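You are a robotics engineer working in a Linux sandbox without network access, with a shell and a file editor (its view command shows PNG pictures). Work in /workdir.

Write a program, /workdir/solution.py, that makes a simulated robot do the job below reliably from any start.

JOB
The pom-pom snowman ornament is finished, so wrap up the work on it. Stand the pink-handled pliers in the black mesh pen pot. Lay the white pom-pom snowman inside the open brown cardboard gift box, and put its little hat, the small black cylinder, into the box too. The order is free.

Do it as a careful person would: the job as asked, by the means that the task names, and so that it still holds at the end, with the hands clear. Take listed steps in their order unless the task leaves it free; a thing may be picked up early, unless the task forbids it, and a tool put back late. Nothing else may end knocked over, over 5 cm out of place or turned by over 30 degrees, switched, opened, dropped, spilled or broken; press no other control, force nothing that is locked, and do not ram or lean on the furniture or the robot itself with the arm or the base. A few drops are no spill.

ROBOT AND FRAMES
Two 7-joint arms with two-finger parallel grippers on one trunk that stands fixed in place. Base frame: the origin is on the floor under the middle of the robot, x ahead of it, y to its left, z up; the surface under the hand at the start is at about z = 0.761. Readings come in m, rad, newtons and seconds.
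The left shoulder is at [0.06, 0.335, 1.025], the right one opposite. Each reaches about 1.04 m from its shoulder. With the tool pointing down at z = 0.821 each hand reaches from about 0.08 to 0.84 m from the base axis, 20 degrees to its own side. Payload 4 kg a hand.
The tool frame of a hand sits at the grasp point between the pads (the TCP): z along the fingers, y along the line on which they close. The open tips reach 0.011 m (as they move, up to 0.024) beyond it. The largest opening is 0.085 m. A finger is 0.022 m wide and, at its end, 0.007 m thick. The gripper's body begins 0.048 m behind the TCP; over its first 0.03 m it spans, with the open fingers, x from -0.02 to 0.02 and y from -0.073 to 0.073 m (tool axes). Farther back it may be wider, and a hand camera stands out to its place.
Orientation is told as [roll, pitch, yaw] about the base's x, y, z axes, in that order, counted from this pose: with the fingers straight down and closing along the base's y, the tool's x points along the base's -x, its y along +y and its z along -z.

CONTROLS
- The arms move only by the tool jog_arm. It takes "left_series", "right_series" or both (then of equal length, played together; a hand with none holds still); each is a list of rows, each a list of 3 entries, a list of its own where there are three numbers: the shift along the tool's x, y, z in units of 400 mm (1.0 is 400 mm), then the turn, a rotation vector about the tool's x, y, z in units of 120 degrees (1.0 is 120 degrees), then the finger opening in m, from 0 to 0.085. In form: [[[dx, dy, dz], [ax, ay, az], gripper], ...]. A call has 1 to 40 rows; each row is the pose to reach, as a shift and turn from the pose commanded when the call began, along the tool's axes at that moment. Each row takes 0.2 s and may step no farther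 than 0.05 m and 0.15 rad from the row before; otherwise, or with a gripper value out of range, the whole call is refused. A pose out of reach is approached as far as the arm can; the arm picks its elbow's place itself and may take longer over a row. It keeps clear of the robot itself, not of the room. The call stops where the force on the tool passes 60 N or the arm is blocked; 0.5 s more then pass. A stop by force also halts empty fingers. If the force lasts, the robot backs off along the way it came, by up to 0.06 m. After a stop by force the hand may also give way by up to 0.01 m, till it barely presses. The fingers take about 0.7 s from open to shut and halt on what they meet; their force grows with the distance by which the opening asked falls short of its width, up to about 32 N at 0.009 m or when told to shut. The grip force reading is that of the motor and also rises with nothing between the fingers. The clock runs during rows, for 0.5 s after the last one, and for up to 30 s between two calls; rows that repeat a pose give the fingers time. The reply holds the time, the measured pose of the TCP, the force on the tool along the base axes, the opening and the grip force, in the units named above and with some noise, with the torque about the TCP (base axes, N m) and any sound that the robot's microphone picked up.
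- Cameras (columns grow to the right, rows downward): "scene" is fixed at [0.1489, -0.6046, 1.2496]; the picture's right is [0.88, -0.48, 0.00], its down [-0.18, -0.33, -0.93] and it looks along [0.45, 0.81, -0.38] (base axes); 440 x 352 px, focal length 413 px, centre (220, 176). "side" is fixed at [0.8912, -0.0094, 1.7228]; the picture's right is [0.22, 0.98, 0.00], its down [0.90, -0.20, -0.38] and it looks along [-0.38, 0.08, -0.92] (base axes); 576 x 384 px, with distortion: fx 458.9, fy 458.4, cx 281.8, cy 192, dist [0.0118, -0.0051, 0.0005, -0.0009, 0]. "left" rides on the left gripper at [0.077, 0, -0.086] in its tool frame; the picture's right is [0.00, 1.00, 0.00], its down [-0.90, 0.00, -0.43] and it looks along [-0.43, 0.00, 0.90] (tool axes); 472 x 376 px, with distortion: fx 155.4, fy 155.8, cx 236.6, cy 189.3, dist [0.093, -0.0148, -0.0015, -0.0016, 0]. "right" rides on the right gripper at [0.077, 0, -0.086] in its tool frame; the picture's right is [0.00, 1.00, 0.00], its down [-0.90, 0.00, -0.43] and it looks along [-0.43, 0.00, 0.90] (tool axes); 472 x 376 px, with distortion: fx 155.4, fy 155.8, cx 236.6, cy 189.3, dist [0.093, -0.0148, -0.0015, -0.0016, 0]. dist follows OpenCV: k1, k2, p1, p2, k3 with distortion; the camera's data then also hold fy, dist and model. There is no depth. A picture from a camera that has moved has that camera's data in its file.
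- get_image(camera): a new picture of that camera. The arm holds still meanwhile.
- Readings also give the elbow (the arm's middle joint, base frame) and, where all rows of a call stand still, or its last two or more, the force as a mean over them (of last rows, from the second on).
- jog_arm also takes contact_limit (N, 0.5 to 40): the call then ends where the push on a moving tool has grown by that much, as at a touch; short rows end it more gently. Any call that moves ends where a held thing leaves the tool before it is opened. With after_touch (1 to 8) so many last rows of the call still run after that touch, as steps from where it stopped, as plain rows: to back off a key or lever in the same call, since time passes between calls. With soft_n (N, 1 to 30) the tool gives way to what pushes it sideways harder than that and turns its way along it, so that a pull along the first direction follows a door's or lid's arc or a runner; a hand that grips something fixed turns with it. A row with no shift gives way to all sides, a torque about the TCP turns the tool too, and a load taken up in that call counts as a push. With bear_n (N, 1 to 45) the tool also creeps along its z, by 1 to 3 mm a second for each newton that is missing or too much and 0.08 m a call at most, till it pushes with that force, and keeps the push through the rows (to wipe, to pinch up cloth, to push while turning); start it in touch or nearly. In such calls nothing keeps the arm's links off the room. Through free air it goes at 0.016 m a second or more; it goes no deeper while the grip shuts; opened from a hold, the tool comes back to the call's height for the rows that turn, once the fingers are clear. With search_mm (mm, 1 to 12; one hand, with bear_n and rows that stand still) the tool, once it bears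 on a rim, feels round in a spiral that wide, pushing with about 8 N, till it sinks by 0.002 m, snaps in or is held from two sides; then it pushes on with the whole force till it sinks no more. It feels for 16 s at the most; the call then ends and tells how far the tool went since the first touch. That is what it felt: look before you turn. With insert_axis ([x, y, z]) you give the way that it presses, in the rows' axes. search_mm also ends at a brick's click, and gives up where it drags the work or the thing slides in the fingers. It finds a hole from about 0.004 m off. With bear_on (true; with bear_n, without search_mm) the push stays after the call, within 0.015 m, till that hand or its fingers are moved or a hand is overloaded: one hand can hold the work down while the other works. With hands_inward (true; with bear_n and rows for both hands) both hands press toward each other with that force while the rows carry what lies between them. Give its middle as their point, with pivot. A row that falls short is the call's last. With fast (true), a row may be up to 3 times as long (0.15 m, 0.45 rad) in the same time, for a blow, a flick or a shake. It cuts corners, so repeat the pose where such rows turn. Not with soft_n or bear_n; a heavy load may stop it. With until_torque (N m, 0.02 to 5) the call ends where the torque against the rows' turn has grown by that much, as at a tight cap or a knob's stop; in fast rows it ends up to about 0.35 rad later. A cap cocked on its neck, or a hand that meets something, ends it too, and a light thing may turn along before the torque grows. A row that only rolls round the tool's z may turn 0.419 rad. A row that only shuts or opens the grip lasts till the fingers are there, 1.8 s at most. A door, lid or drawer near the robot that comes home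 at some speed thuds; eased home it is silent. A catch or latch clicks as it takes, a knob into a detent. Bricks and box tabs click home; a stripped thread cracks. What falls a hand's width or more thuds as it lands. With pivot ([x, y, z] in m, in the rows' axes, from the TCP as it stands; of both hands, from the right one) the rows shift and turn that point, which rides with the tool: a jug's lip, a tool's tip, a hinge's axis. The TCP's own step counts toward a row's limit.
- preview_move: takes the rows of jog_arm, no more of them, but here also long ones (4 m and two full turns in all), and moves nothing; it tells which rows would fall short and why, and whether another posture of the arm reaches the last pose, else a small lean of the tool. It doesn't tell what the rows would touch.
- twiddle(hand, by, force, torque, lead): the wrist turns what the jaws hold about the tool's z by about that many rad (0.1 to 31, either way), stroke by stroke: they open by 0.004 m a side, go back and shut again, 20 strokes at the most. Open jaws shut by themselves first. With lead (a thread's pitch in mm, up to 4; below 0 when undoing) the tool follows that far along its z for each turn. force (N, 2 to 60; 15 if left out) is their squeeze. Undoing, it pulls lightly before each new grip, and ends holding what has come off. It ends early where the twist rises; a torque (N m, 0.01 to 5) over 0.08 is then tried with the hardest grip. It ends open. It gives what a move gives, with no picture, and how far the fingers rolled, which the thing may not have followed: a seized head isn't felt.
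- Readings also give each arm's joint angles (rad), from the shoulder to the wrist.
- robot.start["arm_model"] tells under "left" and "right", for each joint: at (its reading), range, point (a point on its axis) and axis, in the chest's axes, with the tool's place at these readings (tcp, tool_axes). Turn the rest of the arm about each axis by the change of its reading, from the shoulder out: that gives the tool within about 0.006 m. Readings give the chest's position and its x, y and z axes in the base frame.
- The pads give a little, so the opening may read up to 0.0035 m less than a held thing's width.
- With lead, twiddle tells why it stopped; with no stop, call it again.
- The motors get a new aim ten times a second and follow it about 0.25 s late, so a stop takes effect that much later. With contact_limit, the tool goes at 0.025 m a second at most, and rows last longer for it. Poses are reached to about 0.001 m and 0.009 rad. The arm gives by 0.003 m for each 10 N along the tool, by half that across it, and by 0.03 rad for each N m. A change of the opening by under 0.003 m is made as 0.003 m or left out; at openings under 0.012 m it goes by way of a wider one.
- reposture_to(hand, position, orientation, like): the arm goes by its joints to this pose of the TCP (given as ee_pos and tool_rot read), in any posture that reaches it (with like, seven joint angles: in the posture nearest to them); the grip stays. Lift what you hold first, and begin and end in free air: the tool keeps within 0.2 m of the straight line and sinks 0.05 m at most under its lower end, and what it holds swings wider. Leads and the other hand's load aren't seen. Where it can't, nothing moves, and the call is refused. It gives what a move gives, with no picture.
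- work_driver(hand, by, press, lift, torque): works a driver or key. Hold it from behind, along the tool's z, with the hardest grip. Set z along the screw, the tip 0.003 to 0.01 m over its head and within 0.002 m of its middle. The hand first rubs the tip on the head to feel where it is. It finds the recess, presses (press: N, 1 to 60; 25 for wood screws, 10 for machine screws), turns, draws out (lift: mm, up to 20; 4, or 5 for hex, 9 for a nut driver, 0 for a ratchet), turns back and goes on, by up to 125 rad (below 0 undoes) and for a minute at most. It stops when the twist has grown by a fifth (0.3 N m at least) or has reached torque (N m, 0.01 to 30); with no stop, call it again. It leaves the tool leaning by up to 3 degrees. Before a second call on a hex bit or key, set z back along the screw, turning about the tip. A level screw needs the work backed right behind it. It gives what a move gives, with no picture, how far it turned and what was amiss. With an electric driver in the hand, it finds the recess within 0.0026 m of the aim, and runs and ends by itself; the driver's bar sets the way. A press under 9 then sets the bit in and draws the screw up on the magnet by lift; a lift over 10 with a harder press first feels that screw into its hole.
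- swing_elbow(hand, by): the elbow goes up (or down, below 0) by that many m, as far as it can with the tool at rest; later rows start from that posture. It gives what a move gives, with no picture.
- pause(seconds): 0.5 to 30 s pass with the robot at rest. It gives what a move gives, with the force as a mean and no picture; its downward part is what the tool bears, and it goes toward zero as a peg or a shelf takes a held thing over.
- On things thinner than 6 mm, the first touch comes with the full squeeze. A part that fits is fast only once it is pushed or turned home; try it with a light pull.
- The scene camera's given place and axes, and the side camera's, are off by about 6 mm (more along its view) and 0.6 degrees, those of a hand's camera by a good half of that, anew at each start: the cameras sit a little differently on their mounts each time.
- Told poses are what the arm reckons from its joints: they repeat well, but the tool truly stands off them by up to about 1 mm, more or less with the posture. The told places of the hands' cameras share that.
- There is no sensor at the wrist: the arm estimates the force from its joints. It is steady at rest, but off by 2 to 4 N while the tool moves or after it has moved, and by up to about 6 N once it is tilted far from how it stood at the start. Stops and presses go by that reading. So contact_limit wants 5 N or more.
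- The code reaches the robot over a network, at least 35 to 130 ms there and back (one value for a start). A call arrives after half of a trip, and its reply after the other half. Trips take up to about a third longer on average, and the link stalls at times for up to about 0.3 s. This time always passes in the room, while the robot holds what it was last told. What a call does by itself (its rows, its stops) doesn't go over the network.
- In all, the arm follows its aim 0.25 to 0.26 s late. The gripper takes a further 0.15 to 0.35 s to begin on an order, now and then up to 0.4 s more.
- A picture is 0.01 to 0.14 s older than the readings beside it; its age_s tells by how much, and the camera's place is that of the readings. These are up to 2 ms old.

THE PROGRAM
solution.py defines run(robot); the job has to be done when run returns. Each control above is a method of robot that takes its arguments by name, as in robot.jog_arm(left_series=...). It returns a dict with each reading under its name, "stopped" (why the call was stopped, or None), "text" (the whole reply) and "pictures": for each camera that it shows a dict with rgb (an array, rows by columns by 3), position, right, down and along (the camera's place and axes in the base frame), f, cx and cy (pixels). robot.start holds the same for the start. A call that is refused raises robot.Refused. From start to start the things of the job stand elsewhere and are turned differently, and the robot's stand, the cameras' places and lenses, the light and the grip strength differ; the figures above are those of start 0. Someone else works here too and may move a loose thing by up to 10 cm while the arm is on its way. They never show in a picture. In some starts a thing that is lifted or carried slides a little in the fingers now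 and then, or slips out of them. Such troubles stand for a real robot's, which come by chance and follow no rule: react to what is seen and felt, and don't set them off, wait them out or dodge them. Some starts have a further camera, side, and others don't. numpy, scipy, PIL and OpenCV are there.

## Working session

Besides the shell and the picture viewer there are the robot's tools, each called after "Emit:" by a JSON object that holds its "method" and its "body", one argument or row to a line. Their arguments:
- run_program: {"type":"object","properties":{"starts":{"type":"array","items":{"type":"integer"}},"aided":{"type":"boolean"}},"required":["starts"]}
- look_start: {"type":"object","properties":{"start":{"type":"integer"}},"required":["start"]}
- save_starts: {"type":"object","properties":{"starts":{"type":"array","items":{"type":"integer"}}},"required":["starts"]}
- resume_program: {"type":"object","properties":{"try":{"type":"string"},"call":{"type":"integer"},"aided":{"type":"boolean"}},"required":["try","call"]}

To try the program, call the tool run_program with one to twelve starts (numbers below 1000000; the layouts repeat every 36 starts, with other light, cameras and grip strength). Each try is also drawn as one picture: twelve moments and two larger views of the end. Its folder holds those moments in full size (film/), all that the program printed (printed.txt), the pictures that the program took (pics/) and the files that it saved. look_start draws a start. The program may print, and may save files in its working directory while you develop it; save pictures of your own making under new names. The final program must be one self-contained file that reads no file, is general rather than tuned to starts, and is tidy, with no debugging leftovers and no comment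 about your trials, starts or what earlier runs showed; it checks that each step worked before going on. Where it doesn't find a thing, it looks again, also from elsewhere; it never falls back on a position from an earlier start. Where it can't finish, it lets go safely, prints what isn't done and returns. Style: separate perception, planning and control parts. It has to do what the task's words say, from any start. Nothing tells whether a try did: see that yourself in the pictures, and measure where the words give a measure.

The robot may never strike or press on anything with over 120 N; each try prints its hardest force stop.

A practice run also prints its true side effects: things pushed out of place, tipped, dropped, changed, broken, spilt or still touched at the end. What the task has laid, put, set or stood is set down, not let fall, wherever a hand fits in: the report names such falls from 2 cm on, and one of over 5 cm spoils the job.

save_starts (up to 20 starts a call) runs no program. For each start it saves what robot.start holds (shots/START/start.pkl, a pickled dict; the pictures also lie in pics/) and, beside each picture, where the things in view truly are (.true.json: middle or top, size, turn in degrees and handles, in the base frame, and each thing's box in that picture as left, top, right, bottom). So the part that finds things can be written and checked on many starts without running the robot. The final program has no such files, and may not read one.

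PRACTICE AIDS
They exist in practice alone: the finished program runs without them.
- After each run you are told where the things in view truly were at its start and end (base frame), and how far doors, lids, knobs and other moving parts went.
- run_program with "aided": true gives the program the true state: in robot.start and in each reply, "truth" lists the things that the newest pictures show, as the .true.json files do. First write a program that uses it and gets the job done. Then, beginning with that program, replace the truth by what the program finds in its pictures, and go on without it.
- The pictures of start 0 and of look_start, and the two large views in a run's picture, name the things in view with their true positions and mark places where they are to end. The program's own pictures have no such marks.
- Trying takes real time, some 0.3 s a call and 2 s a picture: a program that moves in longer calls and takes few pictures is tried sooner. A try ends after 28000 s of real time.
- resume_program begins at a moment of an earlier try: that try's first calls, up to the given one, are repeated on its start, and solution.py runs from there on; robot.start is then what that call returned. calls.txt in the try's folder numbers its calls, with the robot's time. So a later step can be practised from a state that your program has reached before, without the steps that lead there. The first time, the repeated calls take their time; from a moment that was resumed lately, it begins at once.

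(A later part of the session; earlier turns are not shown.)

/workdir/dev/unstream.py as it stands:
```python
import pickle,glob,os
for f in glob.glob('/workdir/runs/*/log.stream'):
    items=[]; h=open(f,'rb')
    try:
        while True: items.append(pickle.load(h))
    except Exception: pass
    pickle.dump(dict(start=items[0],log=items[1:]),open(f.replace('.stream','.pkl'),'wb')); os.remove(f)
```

```bash
cd /workdir && cat src/40_control.py
```

```text
# ======================================================================================
# Control
# ======================================================================================

class Setback(Exception):
    """A step did not go as planned; the scene has to be looked at anew."""


class DeadEnd(Setback):
    """The same step cannot simply be tried again."""


class Rig:
    """The robot, its two arms and its latest readings."""

    def __init__(self, robot):
        self.robot, self.readings = robot, robot.start
        self.arms = {side: Arm(self, side) for side in SIDES}
        self.fixed_cameras = [name for name in robot.start["pictures"] if name not in SIDES]

    def call(self, control, **arguments):
        try:
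            reply = getattr(self.robot, control)(**arguments)
        except self.robot.Refused as refusal:
            raise Setback(f"{control} was refused ({refusal})") from refusal
        if "left_ee_pos" in reply:
            self.readings = reply
        return reply

    def picture(self, camera):
        return self.call("get_image", camera=camera)["pictures"][camera]


class Arm:
    """Motions of one arm and its gripper."""

    ROWS_A_CALL = 40
    TOUCH_FORCE = 6.0
    DRAG_FORCE = 10.0
    HOLD_FORCE = 0.8

    def __init__(self, rig, side):
        self.rig, self.side = rig, side
        self.model = Kinematics(rig.readings, side)
        self.opening = FULL_OPENING

    def read(self, name):
        return self.rig.readings[f"{self.side}_{name}"]

    @property
    def pose(self):
        return tool_pose(self.rig.readings, self.side)

    def _series(self, path):
        inverse = np.linalg.inv(self.pose)
        steps = [inverse @ pose for pose in path]
        return {self.side + "_series": [
            [(step[:3, 3] / 0.4).tolist(), (turn_vector(step[:3, :3]) / (120 * DEG)).tolist(),
             float(self.opening)] for step in steps]}

    def _follow(self, path, **options):
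        """Runs along closely spaced poses; tells why it stopped early, if it did."""
        while path:
            here = self.pose
            leg = list(itertools.takewhile(lambda pose: gap_between(here, pose)[1] < 3.0,
                                           path[:self.ROWS_A_CALL]))
            if not leg:
                return "the hand is far from its path"
            stopped = self.rig.call("jog_arm", **self._series(leg), **options)["stopped"]
            if stopped:
                return stopped
            path = path[len(leg):]
        return None

    def _line(self, goal, step):
        start = self.pose
        distance, angle = gap_between(start, goal)
        swing = turn_vector(start[:3, :3].T @ goal[:3, :3])
        count = int(max(1, np.ceil(distance / step), np.ceil(angle / (3 * step))))
        return [frame(start[:3, 3] + t * (goal[:3, 3] - start[:3, 3]), start[:3, :3] @ turn(t * swing))
                for t in np.arange(1, count + 1) / count]

    def _arc(self, goal, joints, outline, step):
        """The way on which all joints turn evenly, with hand and load kept from sagging."""
        start, now = self.pose, np.array(self.read("joint angles"))
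        shares = np.linspace(0, 1, 201)
        poses = [self.model.chain(now + t * (joints - now))[0] for t in shares]
        first, last = start[:3, 3] - poses[0][:3, 3], goal[:3, 3] - poses[-1][:3, 3]
        floor = min(lowest(start, outline), lowest(goal, outline))
        poses = [over(self.model, shifted(pose, first + t * (last - first)), outline, floor)
                 for t, pose in zip(shares, poses)]
        gaps = np.array([gap_between(a, b) for a, b in zip(poses, poses[1:])])
        progress = np.cumsum(np.maximum(gaps[:, 0] / step, gaps[:, 1] / (3 * step)))
        marks = np.linspace(0, progress[-1], int(np.ceil(progress[-1])) + 1)[1:-1]
        return [poses[i] for i in np.searchsorted(progress, marks) + 1] + [goal]

    def near(self, goal, distance=0.006, angle=2 * DEG):
        off, turned = gap_between(self.pose, goal)
        return off < distance and turned < angle

    def move(self, goal, step=0.03):
        """A straight move through free air."""
        stopped = self._follow(self._line(goal, step))
        if stopped or not self.near(goal):
            raise Setback(f"the {self.side} hand did not get through ({stopped or 'out of reach'})")

    def feel(self, goal):
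        """A slow straight move that ends at a touch; tells how far short of the goal it ended."""
        self._follow(self._line(goal, 0.02), contact_limit=self.TOUCH_FORCE)
        return gap_between(self.pose, goal)[0]

    def drag(self, shift):
        """A slow straight move with the fingertips bearing on what is under them."""
        self._follow(self._line(shifted(self.pose, shift), 0.008), bear_n=self.DRAG_FORCE)

    def travel(self, goal, outline, step=0.04):
        """A long move through free air, to the arm's usual posture for the goal."""
        joints = self.model.solve(goal)
        if joints is None:
            raise Setback(f"the {self.side} arm cannot reach its goal")
        stopped = self._follow(self._arc(goal, joints, outline, step))
        if stopped or not self.near(goal, 0.02, 6 * DEG):
            raise Setback(f"the {self.side} hand did not get through ({stopped or 'out of reach'})")
        if not self.near(goal):
            self.move(goal)

    def grip(self, opening):
        self.opening = opening
        self._follow([self.pose])

    def is_empty(self):
        """Whether nothing is between the fingers; if they feel nothing, they close further to make sure."""
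        if not self.holds():
            self.grip(self.opening / 2)
        return not self.holds()

    def holds(self, widths=(0, FULL_OPENING)):
        """Whether the fingers press on something about this wide."""
        return self.read("grasp_force") > self.HOLD_FORCE and widths[0] < self.read("grip_width") < widths[1]
```

```bash
cd /workdir && cat src/30_planning.py
```

```text
# ======================================================================================
# Planning
# ======================================================================================

class Terrain:
    """How much room there is around points over a part of the table."""

    STEP = 0.003
    AMPLE = 0.015

    def __init__(self, scene, centre, without=(), reach=0.20):
        self.grid = Grid.around(centre, reach, reach / 100)
        heights, self.clutter, self.bare = scene.heights(self.grid, without)
        layers = [np.uint8(heights > z) for z in np.arange(TABLE_Z, SAFE_Z + 0.02, self.STEP)]
        inside, outside = ([cv2.distanceTransform(layer ^ flip, cv2.DIST_L2, 5) for layer in layers] for flip in (0, 1))
        self.rooms = np.minimum(np.subtract(outside, inside) * self.grid.cell - self.grid.cell / 2, self.AMPLE)

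    def room(self, points):
        """For each set of points, their least level distance from anything that stands about as high."""
        layers = np.clip((points[..., 2] - TABLE_Z) // self.STEP - 1, 0, len(self.rooms) - 1).astype(int)
        return self.rooms[(layers, *self.grid.index(points))].min(axis=-1)

    def crowding(self, poses, points):
        """For each pose of some points, a cost that grows as their room shrinks."""
        room = in_batches(self.room, poses, points)
        return np.where(room > -0.002, ((self.AMPLE - room) / 0.005) ** 2, np.inf)

    def litter(self, points):
        """For each set of points, the share that lies over thin clutter."""
        return self.clutter[self.grid.index(points)].mean(axis=-1)

    def is_bare(self, points):
        """For each set of points, whether all lie over the bare table."""
        return self.bare[self.grid.index(points)].all(axis=-1)


@dataclass(frozen=True)
class Grip:
    """One way of holding a thing: the openings, and how far the fingertips pass the point held."""
    ready: float
    shut: float
    held: float
    release: float
    depth: float
    widths: tuple       # the readings that go with a sound hold


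HAT_GRIP = Grip(ready=0.048, shut=0.012, held=0.023, release=0.032, depth=0.002, widths=(0.017, 0.034))
BODY_GRIP = Grip(ready=0.066, shut=0.022, held=0.022, release=0.058, depth=0.008, widths=(0.015, 0.050))
HEAD_GRIP = Grip(ready=0.056, shut=0.016, held=0.016, release=0.048, depth=0.007, widths=(0.010, 0.042))
HANDLES_GRIP = Grip(ready=0.070, shut=0.036, held=0.053, release=0.072, depth=0.012, widths=(0.042, 0.060))
TIGHT_HANDLES_GRIP = replace(HANDLES_GRIP, ready=0.063)
JOINT_GRIP = Grip(ready=0.040, shut=0.006, held=0.020, release=0.040, depth=0.010, widths=(0.013, 0.030))


@dataclass
class Grasp:
    side: str
    grip: Grip
    in_hand: np.ndarray     # the thing's pose in the tool frame

    def tool(self, pose):
        """The tool pose that goes with a pose of the thing."""
        return pose @ np.linalg.inv(self.in_hand)


def fingertips(opening):
    half = opening / 2
    return cuboid((-0.011, 0.011), (-half - 0.007, -half, half, half + 0.007), (tip_reach(opening),))


def off_the_table(tools, grip):
    """Tool poses, raised so far that the fingertips at most brush the table as they shut."""
    tips = np.r_[fingertips(grip.ready), fingertips(grip.held)]
    return raised(tools, np.maximum(TABLE_Z - 0.0015 - lowest(tools, tips), 0))


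def pinch(points, rotations, grip):
    """Tool poses that have points between the pads."""
    return off_the_table(frame(points, rotations) @ frame((grip.depth - tip_reach(grip.held)) * UP), grip)


def hat_grasps(kind, pose):
    """From any side; beside a wall the pads may have to stand off its middle."""
    yaw, pitch, roll = combinations(np.arange(0, 360, 15), np.arange(-48, 49, 8), (-8, 0, 8)).T * DEG
    rotations, costs = hand_down(yaw, pitch, roll), (pitch / (25 * DEG)) ** 2 + (roll / (6 * DEG)) ** 2
    for offset in (0.0, -0.006, 0.006):
        yield (HAT_GRIP, pinch(pose[:3, 3] + offset * level(yaw), rotations, HAT_GRIP), costs + (offset / 0.002) ** 2)


def snowman_grasps(kind, pose):
    for grip, centre, widest, cost in zip((BODY_GRIP, HEAD_GRIP), carry(pose, BALL_CENTRES), (40, 30), (0, 5)):
        way, skew, pitch, roll = combinations((0, 180), np.arange(-widest, widest + 1, 10),
                                              np.arange(-48, 49, 8), (-20, -10, 0, 10, 20)).T * DEG
        yield (grip, pinch(centre, hand_down(heading(pose[:3, 0]) + way + skew, pitch, roll), grip),
               cost + (skew / (35 * DEG)) ** 2 + (skew / (35 * DEG)) ** 8
               + (pitch / (25 * DEG)) ** 2 + (roll / (15 * DEG)) ** 2)


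def pliers_grasps(kind, pose):
    """Across both handles, best with the camera away from the jaws; or across the joint, which shuts them."""
    bank = np.arcsin(pose[2, 1]) * np.sign(pose[2, 2])
    axes = yaw_pitch_roll(heading(pose[:3, 0]), 0, bank * (abs(bank) > 12 * DEG))
    for grip, best, offsets, cost in ((HANDLES_GRIP, 0.113, np.arange(-0.018, 0.023, 0.005), 0),
                                      (TIGHT_HANDLES_GRIP, 0.113, np.arange(-0.018, 0.023, 0.005), 2),
                                      (JOINT_GRIP, 0.036, (-0.005, 0.0), 0)):
        grip = replace(grip, ready=grip.ready + kind.spread * (best + PLIERS_PIVOT[0] + 0.011))
        if grip.ready > FULL_OPENING:
            continue
        offset, way, skew, slope = combinations(offsets, (1, -1), np.array([-8, 0, 8]) * DEG,
                                                np.arange(-35, 36, 7) * DEG).T
        rotations = axes @ hand_down(np.arccos(-way) + skew, -way * slope)
        yield (grip, pinch(carry(pose, np.outer(best + offset, [-1, 0, 0])), rotations, grip),
               cost + (offset / 0.012) ** 2 + (skew / (6 * DEG)) ** 2 + 4 * (way < 0)
               + (slope / (20 * DEG)) ** 2 + (slope / (30 * DEG)) ** 6)


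GRASPS = {"hat": hat_grasps, "snowman": snowman_grasps, "pliers": pliers_grasps}


def strain(model, tools, rise=0.075):
    """A cost for poses near the arm's limits; the hand has to come straight down onto them over some height."""
    stretch = np.maximum(model.stretch(tools), model.stretch(raised(tools, rise)))
    twist, flex, roll = np.abs([model.wrist_angles(raised(tools, height)) for height in (0.0, 0.16)]).max(axis=0)
    crossing = -np.sign(model.shoulder[1]) * tools[..., 1, 3]
    wrist_height = model.wrist(tools)[..., 2] + model.shoulder[2] - TABLE_Z
    cost = (ramp(stretch, 0.69, 0.73) + 3 * ramp(stretch, 0.38, 0.27) + ramp(roll, 2.3, 3.0)
            + 4 * ramp(twist, 0.9, 1.5) + 4 * ramp(crossing, 0.0, 0.5) + 4 * ramp(wrist_height, 0.15, 0.10))
    possible = (stretch < model.STRETCH) & (stretch > 0.27) & (roll < 2.88) & (flex < 1.95) & (wrist_height > 0.10)
    return np.where(possible, cost, np.inf)


def pick_costs(terrain, tools, grip):
    """How near the hand comes to other things on the way in and while it shuts."""
    swept = np.concatenate([hand_points(opening, 0.007) for opening in np.linspace(grip.ready, grip.held, 3)])
    span = np.linspace(grip.held / 2, grip.ready / 2 + 0.007, 8)
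    floor = cuboid(np.linspace(-0.012, 0.012, 9), np.r_[-span, span], (tip_reach(grip.held),))
    low_tips = lowest(tools, fingertips(grip.held)) < TABLE_Z + 0.008
    return terrain.crowding(tools, swept) + 40 * low_tips * terrain.litter(carry(tools, floor))


def cheapest_reachable(model, tools, costs):
    """The cost and pose of the best of some poses for which the arm has a posture."""
    for k in np.argsort(costs)[:12]:
        if np.isfinite(costs[k]) and model.solve(tools[k]) is not None:
            return costs[k], tools[k]
    return np.inf, None


class BoxSetDowns:
    """Ways to set the hat or the snowman down on the floor of the box."""

    INNER = BOX_SIZE[:2] / 2 - BOX_WALL
    MARGIN = 0.005
    FALL = 0.013        # the most that a thing may sink when it is let go

    def __init__(self, scene, name):
        self.name, self.box, kind = name, scene.poses["box"], KINDS[name]
        self.terrain = Terrain(scene, self.box[:3, 3], without=(name, "box"))
        self.neighbour = next((carry(np.linalg.inv(self.box) @ scene.poses[other], KINDS[other].points)
                               for other in ("hat", "snowman") if other != name and scene.is_stowed(other)), None)
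        rolls = (-14, -7, 0, 7, 14) if name == "hat" else (-30, -20, -10, 0, 10, 20, 30)
        yaw, pitch, roll, gap = (combinations(np.arange(0, 360, 10), (-14, -7, 0, 7, 14), rolls, (0, 4, 8, 11))
                                 * [DEG, DEG, DEG, 0.001]).T
        poses = frame(rotation=yaw_pitch_roll(yaw, pitch, roll))
        poses = raised(poses, BOX_FLOOR + 0.001 + gap - lowest(poses, kind.points))
        fall = carry(poses, kind.points.mean(axis=0, keepdims=True))[:, 0, 2] - BOX_FLOOR - kind.rest
        costs = (fall / 0.008) ** 2 + (pitch / (20 * DEG)) ** 2 + (roll / (max(rolls) * DEG)) ** 2
        self.poses, self.costs = poses[fall < self.FALL], costs[fall < self.FALL]

    def _bounds(self, points):
        """Between which places a set of points can be shifted in the box without touching a wall."""
        deep = (points[..., 2] < BOX_SIZE[2] + 0.002)[..., None]
        return np.stack([-self.INNER - np.where(deep, points[..., :2], np.inf).min(axis=1),
                         self.INNER - np.where(deep, points[..., :2], -np.inf).max(axis=1)], axis=1)

    def _place_costs(self, poses):
        """The hat goes toward a corner, so that the snowman finds room beside it."""
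        if self.name == "hat":
            centres, radii = poses[:, None, :3, 3], HAT_RADIUS
            costs = (self.INNER - HAT_RADIUS - np.abs(centres[:, 0, :2])) @ [1 / 0.02, 1 / 0.003]
        else:
            centres, radii, costs = carry(poses, BALL_CENTRES), BALL_RADII, 0
        if self.neighbour is None:
            return costs + np.zeros(len(poses))
        outline = cv2.convexHull(np.float32(self.neighbour[:, :2]))[::2, 0]
        gaps = np.linalg.norm(centres[:, :, None, :2] - outline, axis=-1).min(axis=-1) - radii
        return costs + np.maximum(0.002 - gaps, 0).sum(axis=-1) / 0.003

    def best(self, model, grasp):
        near = model.stretch(self.box @ grasp.tool(self.poses)) < model.STRETCH + 0.02
        poses, costs = self.poses[near], self.costs[near]
        hand = hand_points(grasp.grip.release, 0.012)
        outline = np.r_[carry(np.linalg.inv(grasp.in_hand), hand), KINDS[self.name].points[::2]]
        low, high = in_batches(self._bounds, np.float32(poses), np.float32(outline)).swapaxes(0, 1)
        slack = np.minimum((high - low) / 2, self.MARGIN)
        costs += (((self.MARGIN - slack) / 0.002) ** 2).sum(axis=1)
        keep = [k for k in np.argsort(costs)[:600] if slack[k].min() > -0.001]
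        if not keep:
            return np.inf, None
        shares = combinations((0.5, 0, 1), (0.5, 0, 1))[:, None]
        spots = (low + slack)[keep] * (1 - shares) + (high - slack)[keep] * shares
        poses = shifted(poses[keep], np.dstack([spots, np.zeros(spots.shape[:2])])).reshape(-1, 4, 4)
        tools = self.box @ grasp.tool(poses)
        costs = (costs[keep] + 0.2 * np.abs(shares - 0.5).sum(axis=-1)).ravel()
        costs += self._place_costs(poses) + strain(model, tools)
        keep = np.argsort(costs)[:150]
        return cheapest_reachable(model, tools[keep], costs[keep] + self.terrain.crowding(tools[keep], hand))


def face_to_hand(poses, grasp):
    """Poses of the pliers, turned over if they were lying on their other face when they were taken."""
    return poses @ frame(rotation=turn([np.pi * (grasp.in_hand[2, 2] > 0), 0, 0]))


def drawn_back(tools):
    """Tool poses with the fingers drawn out from around the standing pliers, and no lower than before."""
    return shifted(tools, np.maximum(-0.10 * tools[..., :3, 2], [-np.inf, -np.inf, 0]))


class PotSetDowns:
    """Ways to stand the pliers in the pot: jaws on its floor, handles leaning a little away from the hand."""

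    REACH = 1.0     # farther out, the shoulder hardly bears a level hand

    def __init__(self, scene, name):
        pot = scene.poses["pot"][:3, 3]
        self.terrain = Terrain(scene, pot, without=(name,), reach=0.45)
        nearest = min(np.linalg.norm((pot - model.shoulder)[:2]) for model in scene.models.values())
        self.reach = max(self.REACH, nearest + 0.01)
        toward, slant, drop = combinations(np.arange(0, 360, 10) * DEG, np.array([0, 6, 11, 16]) * DEG,
                                           (0.0, 0.005, 0.010)).T
        foot = np.minimum(0.018 - (POT_HEIGHT - POT_FLOOR) * np.tan(slant), 0)
        self.poses = frame(pot + foot[:, None] * level(toward) + np.outer(POT_FLOOR + 0.001 + drop, UP),
                           yaw_pitch_roll(toward + np.pi, np.pi / 2 - slant, 0))
        self.costs = ((slant - 6 * DEG) / (5 * DEG)) ** 2 + (drop / 0.006) ** 2

    def best(self, model, grasp):
        if np.linalg.norm(grasp.in_hand[:3, 3]) < POT_HEIGHT - 0.02:
            return np.inf, None
        tools = grasp.tool(face_to_hand(self.poses, grasp))
        outward = tools[:, :3, 3] - model.shoulder
        sideways = wrap(heading(tools[:, :3, 2]) - heading(outward))
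        costs = self.costs + (sideways / (45 * DEG)) ** 2 + strain(model, tools, rise=0.12)
        costs[np.linalg.norm(outward[:, :2], axis=1) > self.reach] = np.inf
        hand = hand_points(grasp.grip.release, 0.007)
        costs += np.maximum(self.terrain.crowding(tools, hand), self.terrain.crowding(drawn_back(tools), hand))
        return cheapest_reachable(model, tools, costs)


class TableSetDowns:
    """Ways to lay a thing down on a free part of the table, from where it is easy to take on to its container."""

    def __init__(self, scene, name):
        kind, container = KINDS[name], scene.poses[CONTAINERS[name]][:3, 3]
        self.name, here = name, carry(scene.poses[name], kind.middle)
        self.terrain = Terrain(scene, here, without=(name,), reach=0.36)
        steps = np.arange(-0.24, 0.25, 0.03)
        x, y, yaw = combinations(steps, steps, np.arange(0, 360, 30) * DEG).T
        places = np.c_[here[0] + x, here[1] + y, np.full(len(x), TABLE_Z + kind.rest + 0.002)]
        poses = frame(places, yaw_pitch_roll(yaw, 0, 0)) @ frame(-kind.middle * [1, 1, 0])
        model = min(scene.models.values(), key=lambda model: np.linalg.norm(model.shoulder - container))
        grip, tools, costs = next(GRASPS[name](kind, poses[0]))
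        onward = poses @ np.linalg.inv(poses[0]) @ tools[np.argmin(costs)]
        costs = (np.hypot(x, y) / 0.1 + 3 * strain(model, onward) + self.terrain.crowding(poses, kind.points[::8])
                 + self.terrain.crowding(onward, 1.15 * hand_points(grip.ready, 0.012)))
        below = carry(poses, kind.points[::8])
        usable = np.isfinite(costs) & self.terrain.is_bare(below) & (self.terrain.litter(below) == 0)
        self.poses, self.costs = poses[usable], costs[usable]

    def best(self, model, grasp):
        tools = off_the_table(grasp.tool(face_to_hand(self.poses, grasp)), grasp.grip)
        hand = hand_points(grasp.grip.ready, 0.012)
        return cheapest_reachable(model, tools, self.costs + strain(model, tools) + self.terrain.crowding(tools, hand))


SET_DOWNS = {"box": BoxSetDowns, "pot": PotSetDowns}


def plan_grasp(scene, name, sides, set_downs):
    """The grasp that is best for picking a thing up and setting it down again, or None."""
    pose = scene.poses[name]
    terrain = Terrain(scene, carry(pose, KINDS[name].middle), without=(name,))
    if scene.kinds[name].spread and terrain.room(carry(pose, KINDS[name].points)) < -0.006:
        return None     # shutting the pliers would clamp what stands between their handles
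    options = []
    for grip, tools, costs in GRASPS[name](scene.kinds[name], pose):
        costs = costs + pick_costs(terrain, tools, grip)
        for side in sides:
            totals = costs + strain(scene.models[side], tools)
            options += [(totals[k], side, grip, tools[k]) for k in np.flatnonzero(np.isfinite(totals))]
    best, best_cost, easiest, tried = None, np.inf, np.inf, set()
    for cost, side, grip, tool in sorted(options, key=lambda option: option[0]):
        grasp = Grasp(side, grip, np.linalg.inv(tool) @ pose)
        alike = (side, grip, *grasp.in_hand[:3, 2:].round(3).ravel() + 0.0)
        if best and (cost + easiest > best_cost + 1.5 or len(tried) > 30):
            break
        if alike in tried or scene.models[side].solve(tool) is None:
            continue
        tried.add(alike)
        set_down_cost = set_downs.best(scene.models[side], grasp)[0]
        easiest = min(easiest, set_down_cost)
        if cost + set_down_cost < best_cost:
            best, best_cost = grasp, cost + set_down_cost
    return best


def plan_drag(scene):
    """Side, tool pose and shift for drawing the pliers along the table, jaws first, by pressing on their joint."""
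    pose, points = scene.poses["pliers"], scene.kinds["pliers"].points[::4]
    joint = carry(pose, PLIERS_PIVOT) + KINDS["pliers"].rest * UP
    if joint[2] > TABLE_Z + 0.035:
        return None
    terrain = Terrain(scene, joint, without=("pliers",), reach=0.30)
    yaw, pitch = combinations(np.arange(0, 360, 30), np.arange(-30, 31, 15)).T * DEG
    tools, hand = frame(joint, hand_down(yaw, pitch)) @ frame(-tip_reach(0.0) * UP), hand_points(0.0, 0.012)
    options = []
    for side, veer in itertools.product(SIDES, np.arange(-60, 61, 20) * DEG):
        model, shift = scene.models[side], 0.09 * level(heading(pose[:3, 0]) + veer)
        costs = (pitch / (25 * DEG)) ** 2 + (veer / (30 * DEG)) ** 2
        costs += 40 * terrain.litter(joint + np.linspace(0, 1.3, 40)[:, None] * shift)
        costs += terrain.crowding(shifted(pose, shift[None]), points)
        for poses in (tools, shifted(tools, shift / 2), shifted(tools, shift)):
            costs += strain(model, poses) + terrain.crowding(poses, hand)
        options.append((*cheapest_reachable(model, tools, costs), side, shift))
    _, tool, side, shift = min(options, key=lambda option: option[0])
    return None if tool is None else (side, tool, shift)


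def over(model, tool, outline, height=SAFE_Z):
    """The pose straight over a tool pose at which hand and load are above a height."""
    return model.within_reach(raised(tool, max(height - lowest(tool, outline), 0)))


def lookout(model, tool, outline):
    """A pose on the way to a set-down from which the hand's camera sees the container past the load."""
    ahead = heading(tool[:3, 2])
    excess = np.arccos(np.clip(-tool[2, 2], -1, 1)) - 40 * DEG
    if excess > 10 * DEG:
        tipped = over(model, frame(tool[:3, 3] - 0.12 * level(ahead), lean(-excess, ahead) @ tool[:3, :3]),
                      outline, SAFE_Z + 0.02)
        if model.solve(tipped) is not None:
            return tipped
    return over(model, tool, outline, SAFE_Z + 0.02)


def park_pose(model, work):
    """Where an idle hand is out of the other's way and out of the cameras' sight."""
    side = np.sign(model.shoulder[1])
    place = np.array([0.38, side * np.clip(side * work[1] + 0.45, 0.2, 0.48), 1.34])
    return frame(place, hand_down(heading(place - model.shoulder), 35 * DEG))


def survey_poses(model, centre):
    """Two viewpoints from which a hand's camera sees the table around a place."""
    side, ahead = np.sign(model.shoulder[1]), heading(centre - model.shoulder)
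    foot = model.shoulder * [1, 1, 0]
    return [frame(foot + 0.52 * level(ahead + side * 15 * DEG) + 1.05 * UP,
                  lean(15 * DEG, ahead - side * 45 * DEG) @ hand_down(ahead - side * 90 * DEG)),
            frame(foot + 0.66 * level(ahead) + 1.02 * UP, hand_down(ahead, 35 * DEG))]


def close_viewpoints(model, centre):
    """Viewpoints around a place, for what the survey leaves hidden."""
    ahead = heading(centre - model.shoulder)
    for forward, across, facing in ((-0.08, 0, 0), (0, 0.16, -90), (0, -0.16, 90), (-0.26, 0, 0), (0.10, 0, 0)):
        place = (centre + forward * level(ahead) + across * level(ahead + np.pi / 2)) * [1, 1, 0] + 1.0 * UP
        poses = [frame(place, lean(tilt * DEG, ahead) @ hand_down(ahead + facing * DEG)) for tilt in range(0, 50, 10)]
        yield next((pose for pose in poses if model.stretch(pose) < model.STRETCH), model.within_reach(poses[-1]))
```

```bash
cd /workdir && cat src/23_scene.py; cat dev/per.py; cat dev/brief.py; cat dev/hooks.py
```

```text
def standing_poses(pot):
    """Ways in which the pliers can stand in the pot, jaws down."""
    toward, spin, foot = combinations(IN_POT[0].headings, np.arange(-60, 91, 30) * DEG, (0.008, -0.010, -0.028)).T
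    at_rim = 0.027 - 0.017 * np.abs(np.sin(spin))
    slant = np.arctan2(at_rim - foot, POT_HEIGHT - POT_FLOOR)
    tips = pot[:3, 3] + POT_FLOOR * UP + foot[:, None] * level(toward)
    return frame(tips, yaw_pitch_roll(toward, np.pi / 2 + slant, spin))


def is_inside(name, pose, container):
    """Whether a thing in this pose is where the job wants it."""
    local = np.linalg.inv(container) @ pose
    if name == "pliers":
        waist = carry(local, [-0.09, 0, 0])
        return np.hypot(*waist[:2]) < POT_RADIUS and waist[2] < POT_HEIGHT + 0.015 and local[2, 0] < -0.7
    centres = carry(local, BALL_CENTRES if name == "snowman" else np.zeros((1, 3)))
    return bool((np.abs(centres) < BOX_SIZE * [0.5, 0.5, 0.9]).all())


@dataclass
class Load:
    """The thing in a hand."""
    name: str
    side: str
    in_hand: np.ndarray     # its pose in the tool frame
    astray: bool = False    # whether the hand's camera last showed that it is not there


class Scene:
    """All that has been seen so far, and where the things of the job are believed to be."""

    MEMORY = 16         # views that a search draws on
    MOVED = 0.008       # a smaller shift is put down to the cameras
    ON_TABLE, ON_TOP = (0.0,), (0.012, 0.030, 0.050, 0.070)     # heights at which things are looked for

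    def __init__(self, cameras, models):
        self.models, self.calibration = models, Calibration(cameras)
        self.tints = {name: [] for name in cameras}
        self.views, self.poses, self.load = [], {}, None
        self.kinds = dict(KINDS)                # the form that each thing is in
        self.since = dict.fromkeys(KINDS, 0)    # first view taken after each thing last moved
        self.first_views = []                   # of the table before anything on it was touched
        self.first_places, self.last_places = {}, {}
        self.cargo = {}                         # of a container that has moved: its old pose and what was in it

    def add(self, pictures, readings):
        """Takes in pictures of one moment; gives their views."""
        views = [View(name, picture, self.calibration.mounts, robot_parts(readings, self.models, name),
                      self.tints[name]) for name, picture in pictures.items()]
        if self.load:
            self._follow_load(views, tool_pose(readings, self.load.side))
        self.calibration.learn(views)
        self.views += views
        return views

    def _follow_load(self, views, tool):
        """Sees how the load sits between the pads, then blanks it out of the views."""
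        load, kind = self.load, KINDS[self.load.name]
        slender = load.name == "pliers"     # a small turn in the hand takes their tip a long way
        for view in (view for view in views if view.name == load.side):
            expected = tool @ load.in_hand
            pose = fit_held(load.name, views, tool, expected)
            matches = agreement(kind, views, pose) > (0.7 if slender else 1) * kind.enough
            load.astray = not matches and (slender or Patch(view, kind, pose).belies(pose))
            if matches and displacement(kind, expected, pose) > (0.5 if slender else 1) * self.MOVED:
                load.in_hand = np.linalg.inv(tool) @ pose
        for view in views:
            parts = [carry(tool @ load.in_hand, part) for parts in kind.layers.values() for part in parts]
            view.clear &= cv2.dilate(view.mask(parts), disc(5)) == 0

    def forget(self, name, keep=0):
        """A thing has moved; only the last few views may still show it."""
        kind = KINDS[name]
        if name in self.poses:
            pose = self.poses.pop(name)
            self.last_places[name] = carry(pose, kind.middle)
            if name not in self.first_places and self._first_agreement(kind, pose) > 1.2 * kind.enough:
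                self.first_places[name] = self.last_places[name]
        self.since[name], self.kinds[name] = len(self.views) - keep, kind

    def take(self, name, side, in_hand):
        self.forget(name)
        self.load = Load(name, side, in_hand)

    def part_with(self, tool):
        """The load has left the hand."""
        self.forget(self.load.name)
        self.last_places[self.load.name], self.load = tool[:3, 3], None

    def _best_views(self, name, pose):
        return best_views(self.views[self.since[name]:], carry(pose, KINDS[name].middle), 8, 0.04)

    def _first_agreement(self, kind, pose):
        return agreement(kind, best_views(self.first_views, carry(pose, kind.middle), 8, 0.04), pose)

    def is_stowed(self, name):
        container = CONTAINERS.get(name)
        return (name in self.poses and container in self.poses
                and is_inside(name, self.poses[name], self.poses[container]))

    def _is_other_thing(self, name, pose, views):
        """Whether a find is better explained by something else that looks alike."""
        if name not in LOOKALIKES:
            return False
        kind, other = KINDS[name], LOOKALIKES[name]
        middle = carry(pose, kind.middle)
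        if "pot" in self.poses and np.linalg.norm((middle - self.poses["pot"][:3, 3])[:2]) < POT_RADIUS + 0.005:
            return True
        if "pliers" in self.poses and np.linalg.norm(middle - carry(self.poses["pliers"], [-0.008, 0, 0])) < 0.015:
            return True
        merit = agreement(kind, views, pose)
        has_moved = np.linalg.norm(middle - self.first_places.get(name, middle)) > np.ptp(kind.points, axis=0).max()
        if has_moved and self._first_agreement(kind, pose) > 0.55 * merit:
            return True     # it has been there all along
        rival = fit(other, views, frame([*middle[:2], TABLE_Z + other.rest]))
        outdone = (np.linalg.norm((rival[:3, 3] - middle)[:2]) < other.points[:, 0].max()
                   and evidence(other, views, rival) > evidence(kind, views, pose))
        if name == "snowman":
            return outdone or not shows_both_balls(views, pose)
        return outdone and not has_moved and agreement(other, views, rival) > merit - 0.12  # shade widens a hat

    def _settle(self, name):
        """Sharpens a find; it lies flat on the table unless views from several sides clearly speak against that."""
        views = self._best_views(name, self.poses[name])
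        kind, pose = fit_form(FORMS[name], self.kinds[name], views, self.poses[name])
        if name == "pliers":
            kind, pose = right_way_round(kind, views, pose)
        if name in CONTAINERS and len(distinct(views, 0.10)) >= 3:
            flat = fit(kind, views, frame([*pose[:2, 3], TABLE_Z + kind.rest], turn(heading(pose[:3, 0]) * UP)))
            loose = fit(kind, views, pose, LOOSE if name == "pliers" else RISE)
            loose = raised(loose, max(TABLE_Z - lowest(loose, kind.points), 0))
            rise = np.max(carry(loose, kind.points)[:, 2] - carry(flat, kind.points)[:, 2])
            flat_evidence, loose_evidence = evidence(kind, views, flat), evidence(kind, views, loose)
            pose = loose if rise > 0.007 and loose_evidence - flat_evidence > 0.1 * abs(loose_evidence) else flat
        self.kinds[name], self.poses[name] = kind, pose

    def _find_in_box(self, name, views):
        kind, box = IN_BOX[name], self.poses["box"]
        views = [view.through(carry(box, BOX_OPENING)) for view in best_views(views, box[:3, 3], 6, 0.04)]
        if not views:
            return None
        poses = [fit(kind, views, guess) for guess in guesses(kind, views, box[2, 3] + BOX_FLOOR, 2)]
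        pose = max(poses, key=lambda pose: evidence(kind, views, pose))
        return pose if agreement(kind, views, pose) > kind.enough and is_inside(name, pose, box) else None

    def _find_in_pot(self, name, views):
        pot = self.poses["pot"]
        views = best_views(views, pot[:3, 3] + POT_HEIGHT * UP, 6, 0.04)
        if not views:
            return None
        over_pot = replace(IN_POT[0], solid=[cylinder(POT_RADIUS, POT_HEIGHT, 0.15)])
        patches = [Patch(view, over_pot, pot) for view in views]
        poses = sorted(standing_poses(pot), key=lambda pose: -sum(patch.score(pose) for patch in patches))
        for guess in poses[:3]:
            kind, pose = fit_form(IN_POT, IN_POT[0], views, guess, LOOSE)
            if agreement(kind, views, pose) > kind.enough and is_inside(name, pose, pot):
                return pose
        return None

    def _find_at(self, name, views, rises):
        """The best find at some heights over the table, as form and pose; an unlikely one needs more witnesses."""
        on_table, last_place = rises == self.ON_TABLE, self.last_places.get(name)
        anchor = self.poses["box"][:3, 3] if last_place is None and "box" in self.poses else last_place
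        free = SLIDE if on_table else RISE if name == "hat" else LOOSE
        best, best_merit = None, KINDS[name].enough
        for form, rise in itertools.product(FORMS[name][::4], rises):
            for guess in guesses(form, views, TABLE_Z + rise, 5 if on_table and form is KINDS[name] else 2):
                near = best_views(views, carry(guess, form.middle), 10, 0.04)
                if not near or agreement(form, near, guess) < 0.3 * form.enough:
                    continue
                kind, pose = fit_form(FORMS[name], form, near, guess, free)
                distance = 0 if anchor is None else np.linalg.norm((carry(pose, kind.middle) - anchor)[:2])
                likely = name == "box" or last_place is not None and distance < 0.18
                merit = agreement(kind, near, pose) - 0.6 * max(distance - 0.35, 0)
                if (merit > best_merit and witnesses(kind, near, pose) >= (3 if not on_table else 1 if likely else 2)
                        and not self._is_other_thing(name, pose, near)):
                    best, best_merit = (kind, pose), merit
        return best

    def search(self, name):
        """Looks for a thing in the views taken since it last moved; tells whether it was found."""
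        views, container = self.views[self.since[name]:], CONTAINERS.get(name)
        if not views:
            return False
        if container in self.poses:
            pose = self._find_in_box(name, views) if container == "box" else self._find_in_pot(name, views)
            if pose is not None:
                self.poses[name] = pose
                return True
        views = views[-self.MEMORY:]
        find = self._find_at(name, views, self.ON_TABLE)
        if find is None and container and len(distinct(views, 0.10)) >= 3:
            find = self._find_at(name, views, self.ON_TOP)
        if find is not None:
            self.kinds[name], self.poses[name] = find
            self._settle(name)
            if name in self.cargo:
                self._bring_along(name, *self.cargo.pop(name))
        return find is not None

    def take_stock(self):
        """Looks for all things in the views of the untouched table, and keeps these views for comparison."""
        self.first_views = list(self.views)
        for name in KINDS:
            self.search(name)

    def _bring_along(self, container, before, contents):
        """A container was found upright in a new place, so what was in it has gone with it."""
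        now = self.poses[container]
        swing = wrap(2 * (heading(now[:3, 0]) - heading(before[:3, 0]))) / 2
        motion = frame(now[:3, 3], turn(swing * UP)) @ frame(-before[:3, 3])
        self.poses.update({name: motion @ pose for name, pose in contents.items()})

    def examine(self, name):
        """Goes over a find again once it has been seen from close by; tells whether it stands."""
        self._settle(name)
        if self._is_other_thing(name, self.poses[name], self._best_views(name, self.poses[name])):
            del self.poses[name]
        return name in self.poses

    def sight(self, name, views):
        """The largest share of a thing's place that any of the views shows in some detail."""
        pose = self.poses[name]
        patches = [Patch(view, self.kinds[name], pose) for view in views]
        return max(patch.judge(pose)[0] * (patch.scale > 250) for patch in patches)

    def confirm(self, name, views):
        """Whether new views show a thing where it was; if so, they sharpen its pose."""
        kind, before = self.kinds[name], self.poses[name]
        merit, now = agreement(kind, views, before), fit(kind, views, before)
        gone = merit < 0.4 * kind.enough and (name in CONTAINERS.values()
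                                              or any(Patch(view, kind, before).belies(before) for view in views))
        if gone or (displacement(kind, before, now) > self.MOVED and agreement(kind, views, now) > merit + 0.15):
            return False
        self.poses[name] = fit(kind, self._best_views(name, before), before)
        return True

    def review(self, views):
        """Checks the known things against new views; gives the names of those that are no longer in place."""
        moved = []
        for name in [name for name in self.poses if not self.is_stowed(name)]:
            if self.sight(name, views) < 0.45 or self.confirm(name, views):
                continue
            contents = {thing: self.poses[thing] for thing, container in CONTAINERS.items()
                        if container == name and self.is_stowed(thing)}
            self.cargo[name] = self.poses[name], contents
            for thing in [name, *contents]:
                self.forget(thing, keep=len(views))
            self.search(name)
            moved.append(name)
        return moved

    def heights(self, grid, without):
        """How high things stand over each cell (0 where nothing does), where thin clutter lies, and bare paper."""
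        views = best_views(self.views, np.r_[grid.xy.mean(axis=(0, 1)), TABLE_Z], 12, 0.12)
        heights, known = np.zeros(grid.shape, np.float32), np.zeros(grid.shape, np.uint8)
        for name, pose in self.poses.items():
            kind = self.kinds[name]
            known |= footprint(grid, carry(pose, np.r_[PLIERS_HEAD, PLIERS_JAWS] if name == "pliers" else kind.points))
            for part in [] if name in without else kind.solid:
                stamp(heights, grid, carry(pose, part))

        def hull(cue, rise, least, thickness=0.0, kind=None):
            filled = np.uint8(consensus(views, cue, grid.plane(TABLE_Z + rise), kind) > least)
            return cv2.morphologyEx(filled, cv2.MORPH_OPEN, disc(thickness / 2 / grid.cell))

        def widened(cells, distance):
            return cv2.dilate(cells, disc(distance / grid.cell))

        for rise in np.arange(0.024, 0.11, 0.012):
            np.maximum(heights, hull("red", rise, 0.7, 0.006) * (TABLE_Z + rise + 0.006), out=heights)
        yarn = hull("woolly", YARN_RADIUS, 0.45, 0.05, YARN) & (widened(known, 0.004) == 0)
        yarn = cv2.morphologyEx(yarn, cv2.MORPH_OPEN, disc(0.025 / grid.cell))
        np.maximum(heights, widened(yarn, 0.006) * (TABLE_Z + 2 * YARN_RADIUS), out=heights)
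        beyond_table = widened(hull("clutter", 0.0, 0.5, 0.10), 0.02)
        box_shadow = hull("brown", 0.006, 0.3) & widened(known, 0.04)
        open_table = (widened(known | box_shadow, 0.005) | beyond_table) == 0
        lumps = hull("clutter", 0.010, 0.75, 0.016) & open_table
        np.maximum(heights, lumps * (TABLE_Z + 0.018), out=heights)
        return heights, hull("clutter", 0.003, 0.35) & open_table, hull("bare", 0.0, 0.6)


def footprint(grid, points):
    cells = (points[:, 1::-1] - grid.low[::-1]) / grid.cell
    mask = np.zeros(grid.shape, np.uint8)
    return cv2.fillConvexPoly(mask, cv2.convexHull(np.int32(np.rint(cells))), 1)


def stamp(heights, grid, part):
    """Raises a height map to the top of a convex part."""
    levels = np.linspace(part[:, 2].mean(), part[:, 2].max(), 6)
    for low, high in zip(np.r_[0, levels[1:]], levels[1:]):
        np.maximum(heights, footprint(grid, part[part[:, 2] >= low]) * np.float32(high), out=heights)


import sys,glob,time,pickle
sys.path.insert(0,'/workdir/dev')
from common import save,tile,label
import common
for f in sorted(glob.glob('/workdir/src/[0-3]*.py')): exec(compile(open(f).read(),f,'exec'))
np.set_printoptions(precision=1,suppress=True,linewidth=220)
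_vi=View.__init__
def _vinit(s,name,p,*a):
    _vi(s,name,p,*a); K=np.array([[s.focal[0],0,s.centre[0]],[0,s.focal[1],s.centre[1]],[0,0,1]]); s.rgb=cv2.undistort(p['rgb'],K,np.array(p.get('dist',np.zeros(5)),float))
View.__init__=_vinit
def logs():
    return sorted(glob.glob('/workdir/runs/007_start1/log.pkl')+glob.glob('/workdir/runs/007_start18/log.pkl')+glob.glob('/workdir/runs/008*/log.pkl'))
def load_views(path):
    L=pickle.load(open(path,'rb')); st=L['start']
    models={s:Kinematics(st,s) for s in SIDES}
    cal=Calibration(st['pictures']); mounts=cal.mounts
    views=[]; tints={n:[] for n in st['pictures']}
    for n,p in st['pictures'].items():
        v=View(n,p,mounts,robot_parts(st,models,n),tints[n]); v.tag='start'; views.append(v)
    for e in L['log']:
        v=View(e['cam'],e['pic'],mounts,robot_parts(e['readings'],models,e['cam']),tints[e['cam']]); v.tag=e['tag']; v.truth=e['truth']; views.append(v)
    return views,cal,L['log'][-1]['truth']
def shown(v):
    im=v.rgb.copy()
    im[~v.clear]=im[~v.clear]*0.7+np.array([0,0,70])
    return im
NAMES={'box':'gift box','pot':'pen pot','pliers':'cutting pliers','snowman':'pom-pom snowman','hat':'toy hat crown','yarn':'yarn ball'}
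def true_pose(name,T):
    t=T[NAMES[name]]; c=np.array(t['centre']); k=KINDS[name]
    yaw=t.get('yaw',0)*DEG if name in('box','pliers') else 0
    if name=='snowman':
        yaw=(20 if abs(T['glue gun']['yaw']-48)<10 else -25)*DEG if 'glue gun' in T else 20*DEG
        c=c-0.018*level(yaw)
    if name=='pliers': c=c+0.078*level(yaw)+0.0098*level(yaw-np.pi/2)
    return frame([c[0],c[1],TABLE_Z+k.rest],turn(yaw*UP))
def err(name,p,T):
    t=true_pose(name,T); m=[-0.12,0,0] if name=='pliers' else [0,0,0]
    d=(carry(p,m)-carry(t,m))
    if name in('pliers','snowman','box'): d=d@t[:3,:3]
    a=wrap(heading(p[:3,0])-heading(t[:3,0]))
    if name=='box': a=wrap(2*a)/2
    return np.r_[d[:2]*1e3,a/DEG]
def draw(v,name,p,im=None,col=(0,255,0),z=2):
    if im is None: im=cv2.resize(shown(v),None,fx=z,fy=z,interpolation=cv2.INTER_CUBIC)
    for part in sum(KINDS[name].layers.values(),[]):
        h=cv2.convexHull(np.float32((v.project(carry(p,part))+.5)*z-.5)); cv2.polylines(im,[np.int32(h*16)],True,col,1,cv2.LINE_AA,4)
    return im
def crop(v,name,p,size=(240,200),z=2,im=None):
    c=(v.project(carry(p,KINDS[name].middle))+.5)*z
    return cv2.getRectSubPix(draw(v,name,p,z=z) if im is None else im,size,np.clip(c,0,2000).tolist())
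def load_scene(path,upto=None):
    L=pickle.load(open(path,'rb')); st=L['start']
    sc=Scene(st['pictures'],{s:Kinematics(st,s) for s in SIDES})
    for v in sc.add(st['pictures'],st): v.tag='start'
    for e in L['log']:
        if upto and not upto(e): break
        sc.add({e['cam']:e['pic']},e['readings'])[0].tag=e['tag']
    return sc,L['log'][-1]['truth'],L
def hmap(sc,grid,without):
    h,c,b=sc.heights(grid,without)
    im=cv2.applyColorMap(np.uint8(np.clip((h-TABLE_Z)/0.11,0,1)*255),cv2.COLORMAP_TURBO)[...,::-1].copy(); im[h==0]=255; im[(c>0)&(h==0)]=90
    return im[::-1,::-1]
class Run:
    def __init__(s,name,calibrate=6):
        L=pickle.load(open(f'/workdir/runs/{name}/log.pkl','rb')); s.name=name; s.log=L['log']; s.start=L['start']
        s.models={k:Kinematics(s.start,k) for k in SIDES}; s.sc=Scene(s.log[0]['pics'],s.models)
        for e in s.log[:calibrate]: s.sc.add(e['pics'],e['readings'])
    def views(s,i):
        e=s.log[i]; vs=[View(n,p,s.sc.calibration.mounts,robot_parts(e['readings'],s.models,n),s.sc.tints[n]) for n,p in e['pics'].items()]
        return vs
    def pose(s,i,name):
        return next(e['poses'][name] for e in s.log[i::-1] if name in e['poses'])
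def gray(a): return np.uint8(np.dstack([np.clip(a,0,1)]*3)*255)
def around(v,point,im,half=0.075,size=160):
    c=v.project(np.array(point)); r=half*v.scale(np.array(point)); k=size/2/r
    return cv2.warpAffine(im,np.array([[k,0,size/2-k*c[0]],[0,k,size/2-k*c[1]]]),(size,size),flags=cv2.INTER_CUBIC)
import sys,re,glob
exec(open("/workdir/dev/unstream.py").read())
for d in sorted(glob.glob('/workdir/runs/%s*'%sys.argv[1]),key=lambda d:int(d.split('start')[1])):
    L=open(d+'/calls.log').read().replace(', ',',').split('\n'); out=[]; mer={}; plans=[]; hold=[]
    for i,l in enumerate(L):
        m=re.search(r'load (\w+) seen (\w+) merit (\S+) slid (\d+)',l)
        if m:
            mer.setdefault(m[1],[]).append((float(m[3]),int(m[4])))
            if m[2]=='False' or int(m[4])>12: out.append(l.strip())
        elif 'UNCONF' in l or 'NOT FOUND' in l: out.append(re.search(r'look \d+',next(x for x in L[i::-1] if 'look' in x))[0]+' '+l.strip())
        elif 'stopped' in l or 'sound' in l or 'heard' in l or 'short' in l: out.append(re.sub(r'q \[.*?\] ','',l)[:190])
        elif l.strip().startswith('plan'): plans.append(re.sub(r"[(')]|tilt|plan | \S+s$",'',l.strip()))
        elif 'search' in l:
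            m=re.search(r"search (\w+) .*\(\[(.*?)\].*true \[(.*?)\]",l)
            e=max(abs(int(a)-int(b)) for a,b in zip(m[2].split(','),m[3].split(',')))
            if e>16 and not (m[1]=='pliers' and e<28): out.append(l.strip())
    print('==',d.split('/')[-1],' '.join('%s %.2f-%.2f s%d'%(k[:3],min(v)[0],max(v)[0],max(x[1] for x in v)) for k,v in mer.items()),'|',' ; '.join(plans[1::2]) if len(sys.argv)>2 else '')
    for o in out[:14]: print('   ',o)
    if len(out)>14: print('    ...',len(out))

# ---- development only ----
import pickle as _pk, copy as _copy, time as _time, traceback as _tb, sys as _sys
import faulthandler as _fh, resource as _rs; _FH=open('fault.log','w'); _fh.enable(_FH); _ST=open('log.stream','wb')
_LOG=[]; _TRUTH={}; _F=open('calls.log','w'); _STATE={'t':0}
_NAMES={'box':'gift box','pot':'pen pot','pliers':'cutting pliers','snowman':'pom-pom snowman','hat':'toy hat crown'}
def _w(*a): print(*a,file=_F,flush=True)
def _r(a,n=0): return np.round(np.array(a,float),n).tolist() if n else np.rint(np.array(a,float)).astype(int).tolist()
def _note(reply):
    for t in reply.get('truth') or []:
        if ('top' in t and t['name']=='gift box') or t['name']=='pipe cleaner': continue
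        _TRUTH[t['name']]={k:v for k,v in t.items() if k!='box'}
def _who():
    return '/'.join(f.name for f in _tb.extract_stack() if f.name in('survey','locate','pick','place','recover','lay_down','use','rise','let_go'))
_call=Rig.call
def _logged(self,control,**a):
    r=_call(self,control,**a); _note(r)
    if control!='get_image':
        h=a.get('hand') or ('left' if 'left_series' in a else 'right'); _STATE['t']=r['t']
        _w('%.0f'%r['t'],_who(),h[0],len(a.get(h+'_series',[])),'G' if 'contact_limit' in a else '',_r(np.array(r[h+'_ee_pos'])*1e3),_r(np.array(r[h+'_tool_rot'])/DEG),'q',_r(r[h+'_joint angles'],1),'F',_r(r[h+'_ft_force']),'w',r[h+'_grip_width'],r[h+'_grasp_force'],r['stopped'] or '',' '.join(l for l in r['text'].split('\n') if 'sound' in l or 'heard' in l or 'short' in l))
    return r
Rig.call=_logged
_add=Scene.add
def _logged_add(self,pictures,readings):
    e=dict(pics={k:dict(v) for k,v in pictures.items()},readings={k:v for k,v in readings.items() if k not in('pictures','truth','text','arm_model')},truth=dict(_TRUTH),tag=_who(),t=_STATE['t'],
           poses=dict(self.poses),load=self.load and dict(vars(self.load)),since=dict(self.since))
    _LOG.append(0); _pk.dump(e,_ST); _ST.flush(); v=_add(self,pictures,readings); s=''
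    if self.load:
        d=self.load.in_hand@np.linalg.inv(e['load']['in_hand'])
        k=KINDS[self.load.name]; vs=[View(n,p,self.calibration.mounts,robot_parts(readings,self.models,n),list(self.tints[n])) for n,p in pictures.items() if n==self.load.side]
        P=tool_pose(readings,self.load.side); s='load %s seen %s merit %.2f slid %.0f d%s %s'%(self.load.name,not self.load.astray,agreement(k,vs,P@self.load.in_hand),1e3*displacement(k,self.load.in_hand,e['load']['in_hand']),_r((self.load.in_hand-e['load']['in_hand'])[:3,3]*1e3),_r(turn_vector(d[:3,:3])/DEG))
    _w('   look',len(_LOG)-1,list(pictures),s); _FH.write('%d %d\n'%(len(_LOG)-1,_rs.getrusage(0).ru_maxrss//1024)); _FH.flush(); return v
Scene.add=_logged_add
_confirm=Scene.confirm
def _logged_confirm(self,name,views):
    b=self.poses[name]; s=self.sight(name,views); ok=_confirm(self,name,views); k=self.kinds[name]
    if not ok:
        n=fit(k,views,b); _w('      UNCONFIRMED',name,'sight %.2f agree %.2f shift %.0f'%(s,agreement(k,views,n),1e3*displacement(k,b,n)))
    return ok
Scene.confirm=_logged_confirm
_search=Scene.search
def _logged_search(self,name):
    ok=_search(self,name); t=_TRUTH.get(_NAMES[name],{}).get('centre',[0,0,0]); p=self.poses.get(name)
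    _w('      search',name,len(self.views)-self.since[name],'views',(_r(carry(p,KINDS[name].middle)*1e3),'tilt',_r(np.arccos(np.clip(p[2,2],-1,1))/DEG),'agree %.2f'%agreement(IN_POT[0] if name=='pliers' and self.is_stowed(name) else self.kinds[name],self._best_views(name,p),p),*(['spread',_r(self.kinds[name].spread/DEG)] if self.kinds[name].spread else []),'stowed' if self.is_stowed(name) else '') if ok else 'NOT FOUND','true',_r(np.array(t)*1e3)); return ok
Scene.search=_logged_search
_plan=plan_grasp
def plan_grasp(scene,name,*a):
    t=_time.process_time(); g=_plan(scene,name,*a)
    _w('      plan',name,g and (g.side,_r(g.grip.ready*1e3),'tilt',_r(np.arccos(min(1,-g.tool(scene.poses[name])[2,2]))/DEG)),'%.1fs'%(_time.process_time()-t)); return g
_run=run; SETBACKS=Setback
def run(robot):
    _note(robot.start); _pk.dump({k:v for k,v in robot.start.items() if k!='pictures'},_ST); pass
    try: _run(robot)
    finally:
        print('t %.0f looks %d cpu %.0f mem %d'%(_STATE['t'],len(_LOG),_time.process_time(),_rs.getrusage(0).ru_maxrss//1024))
```

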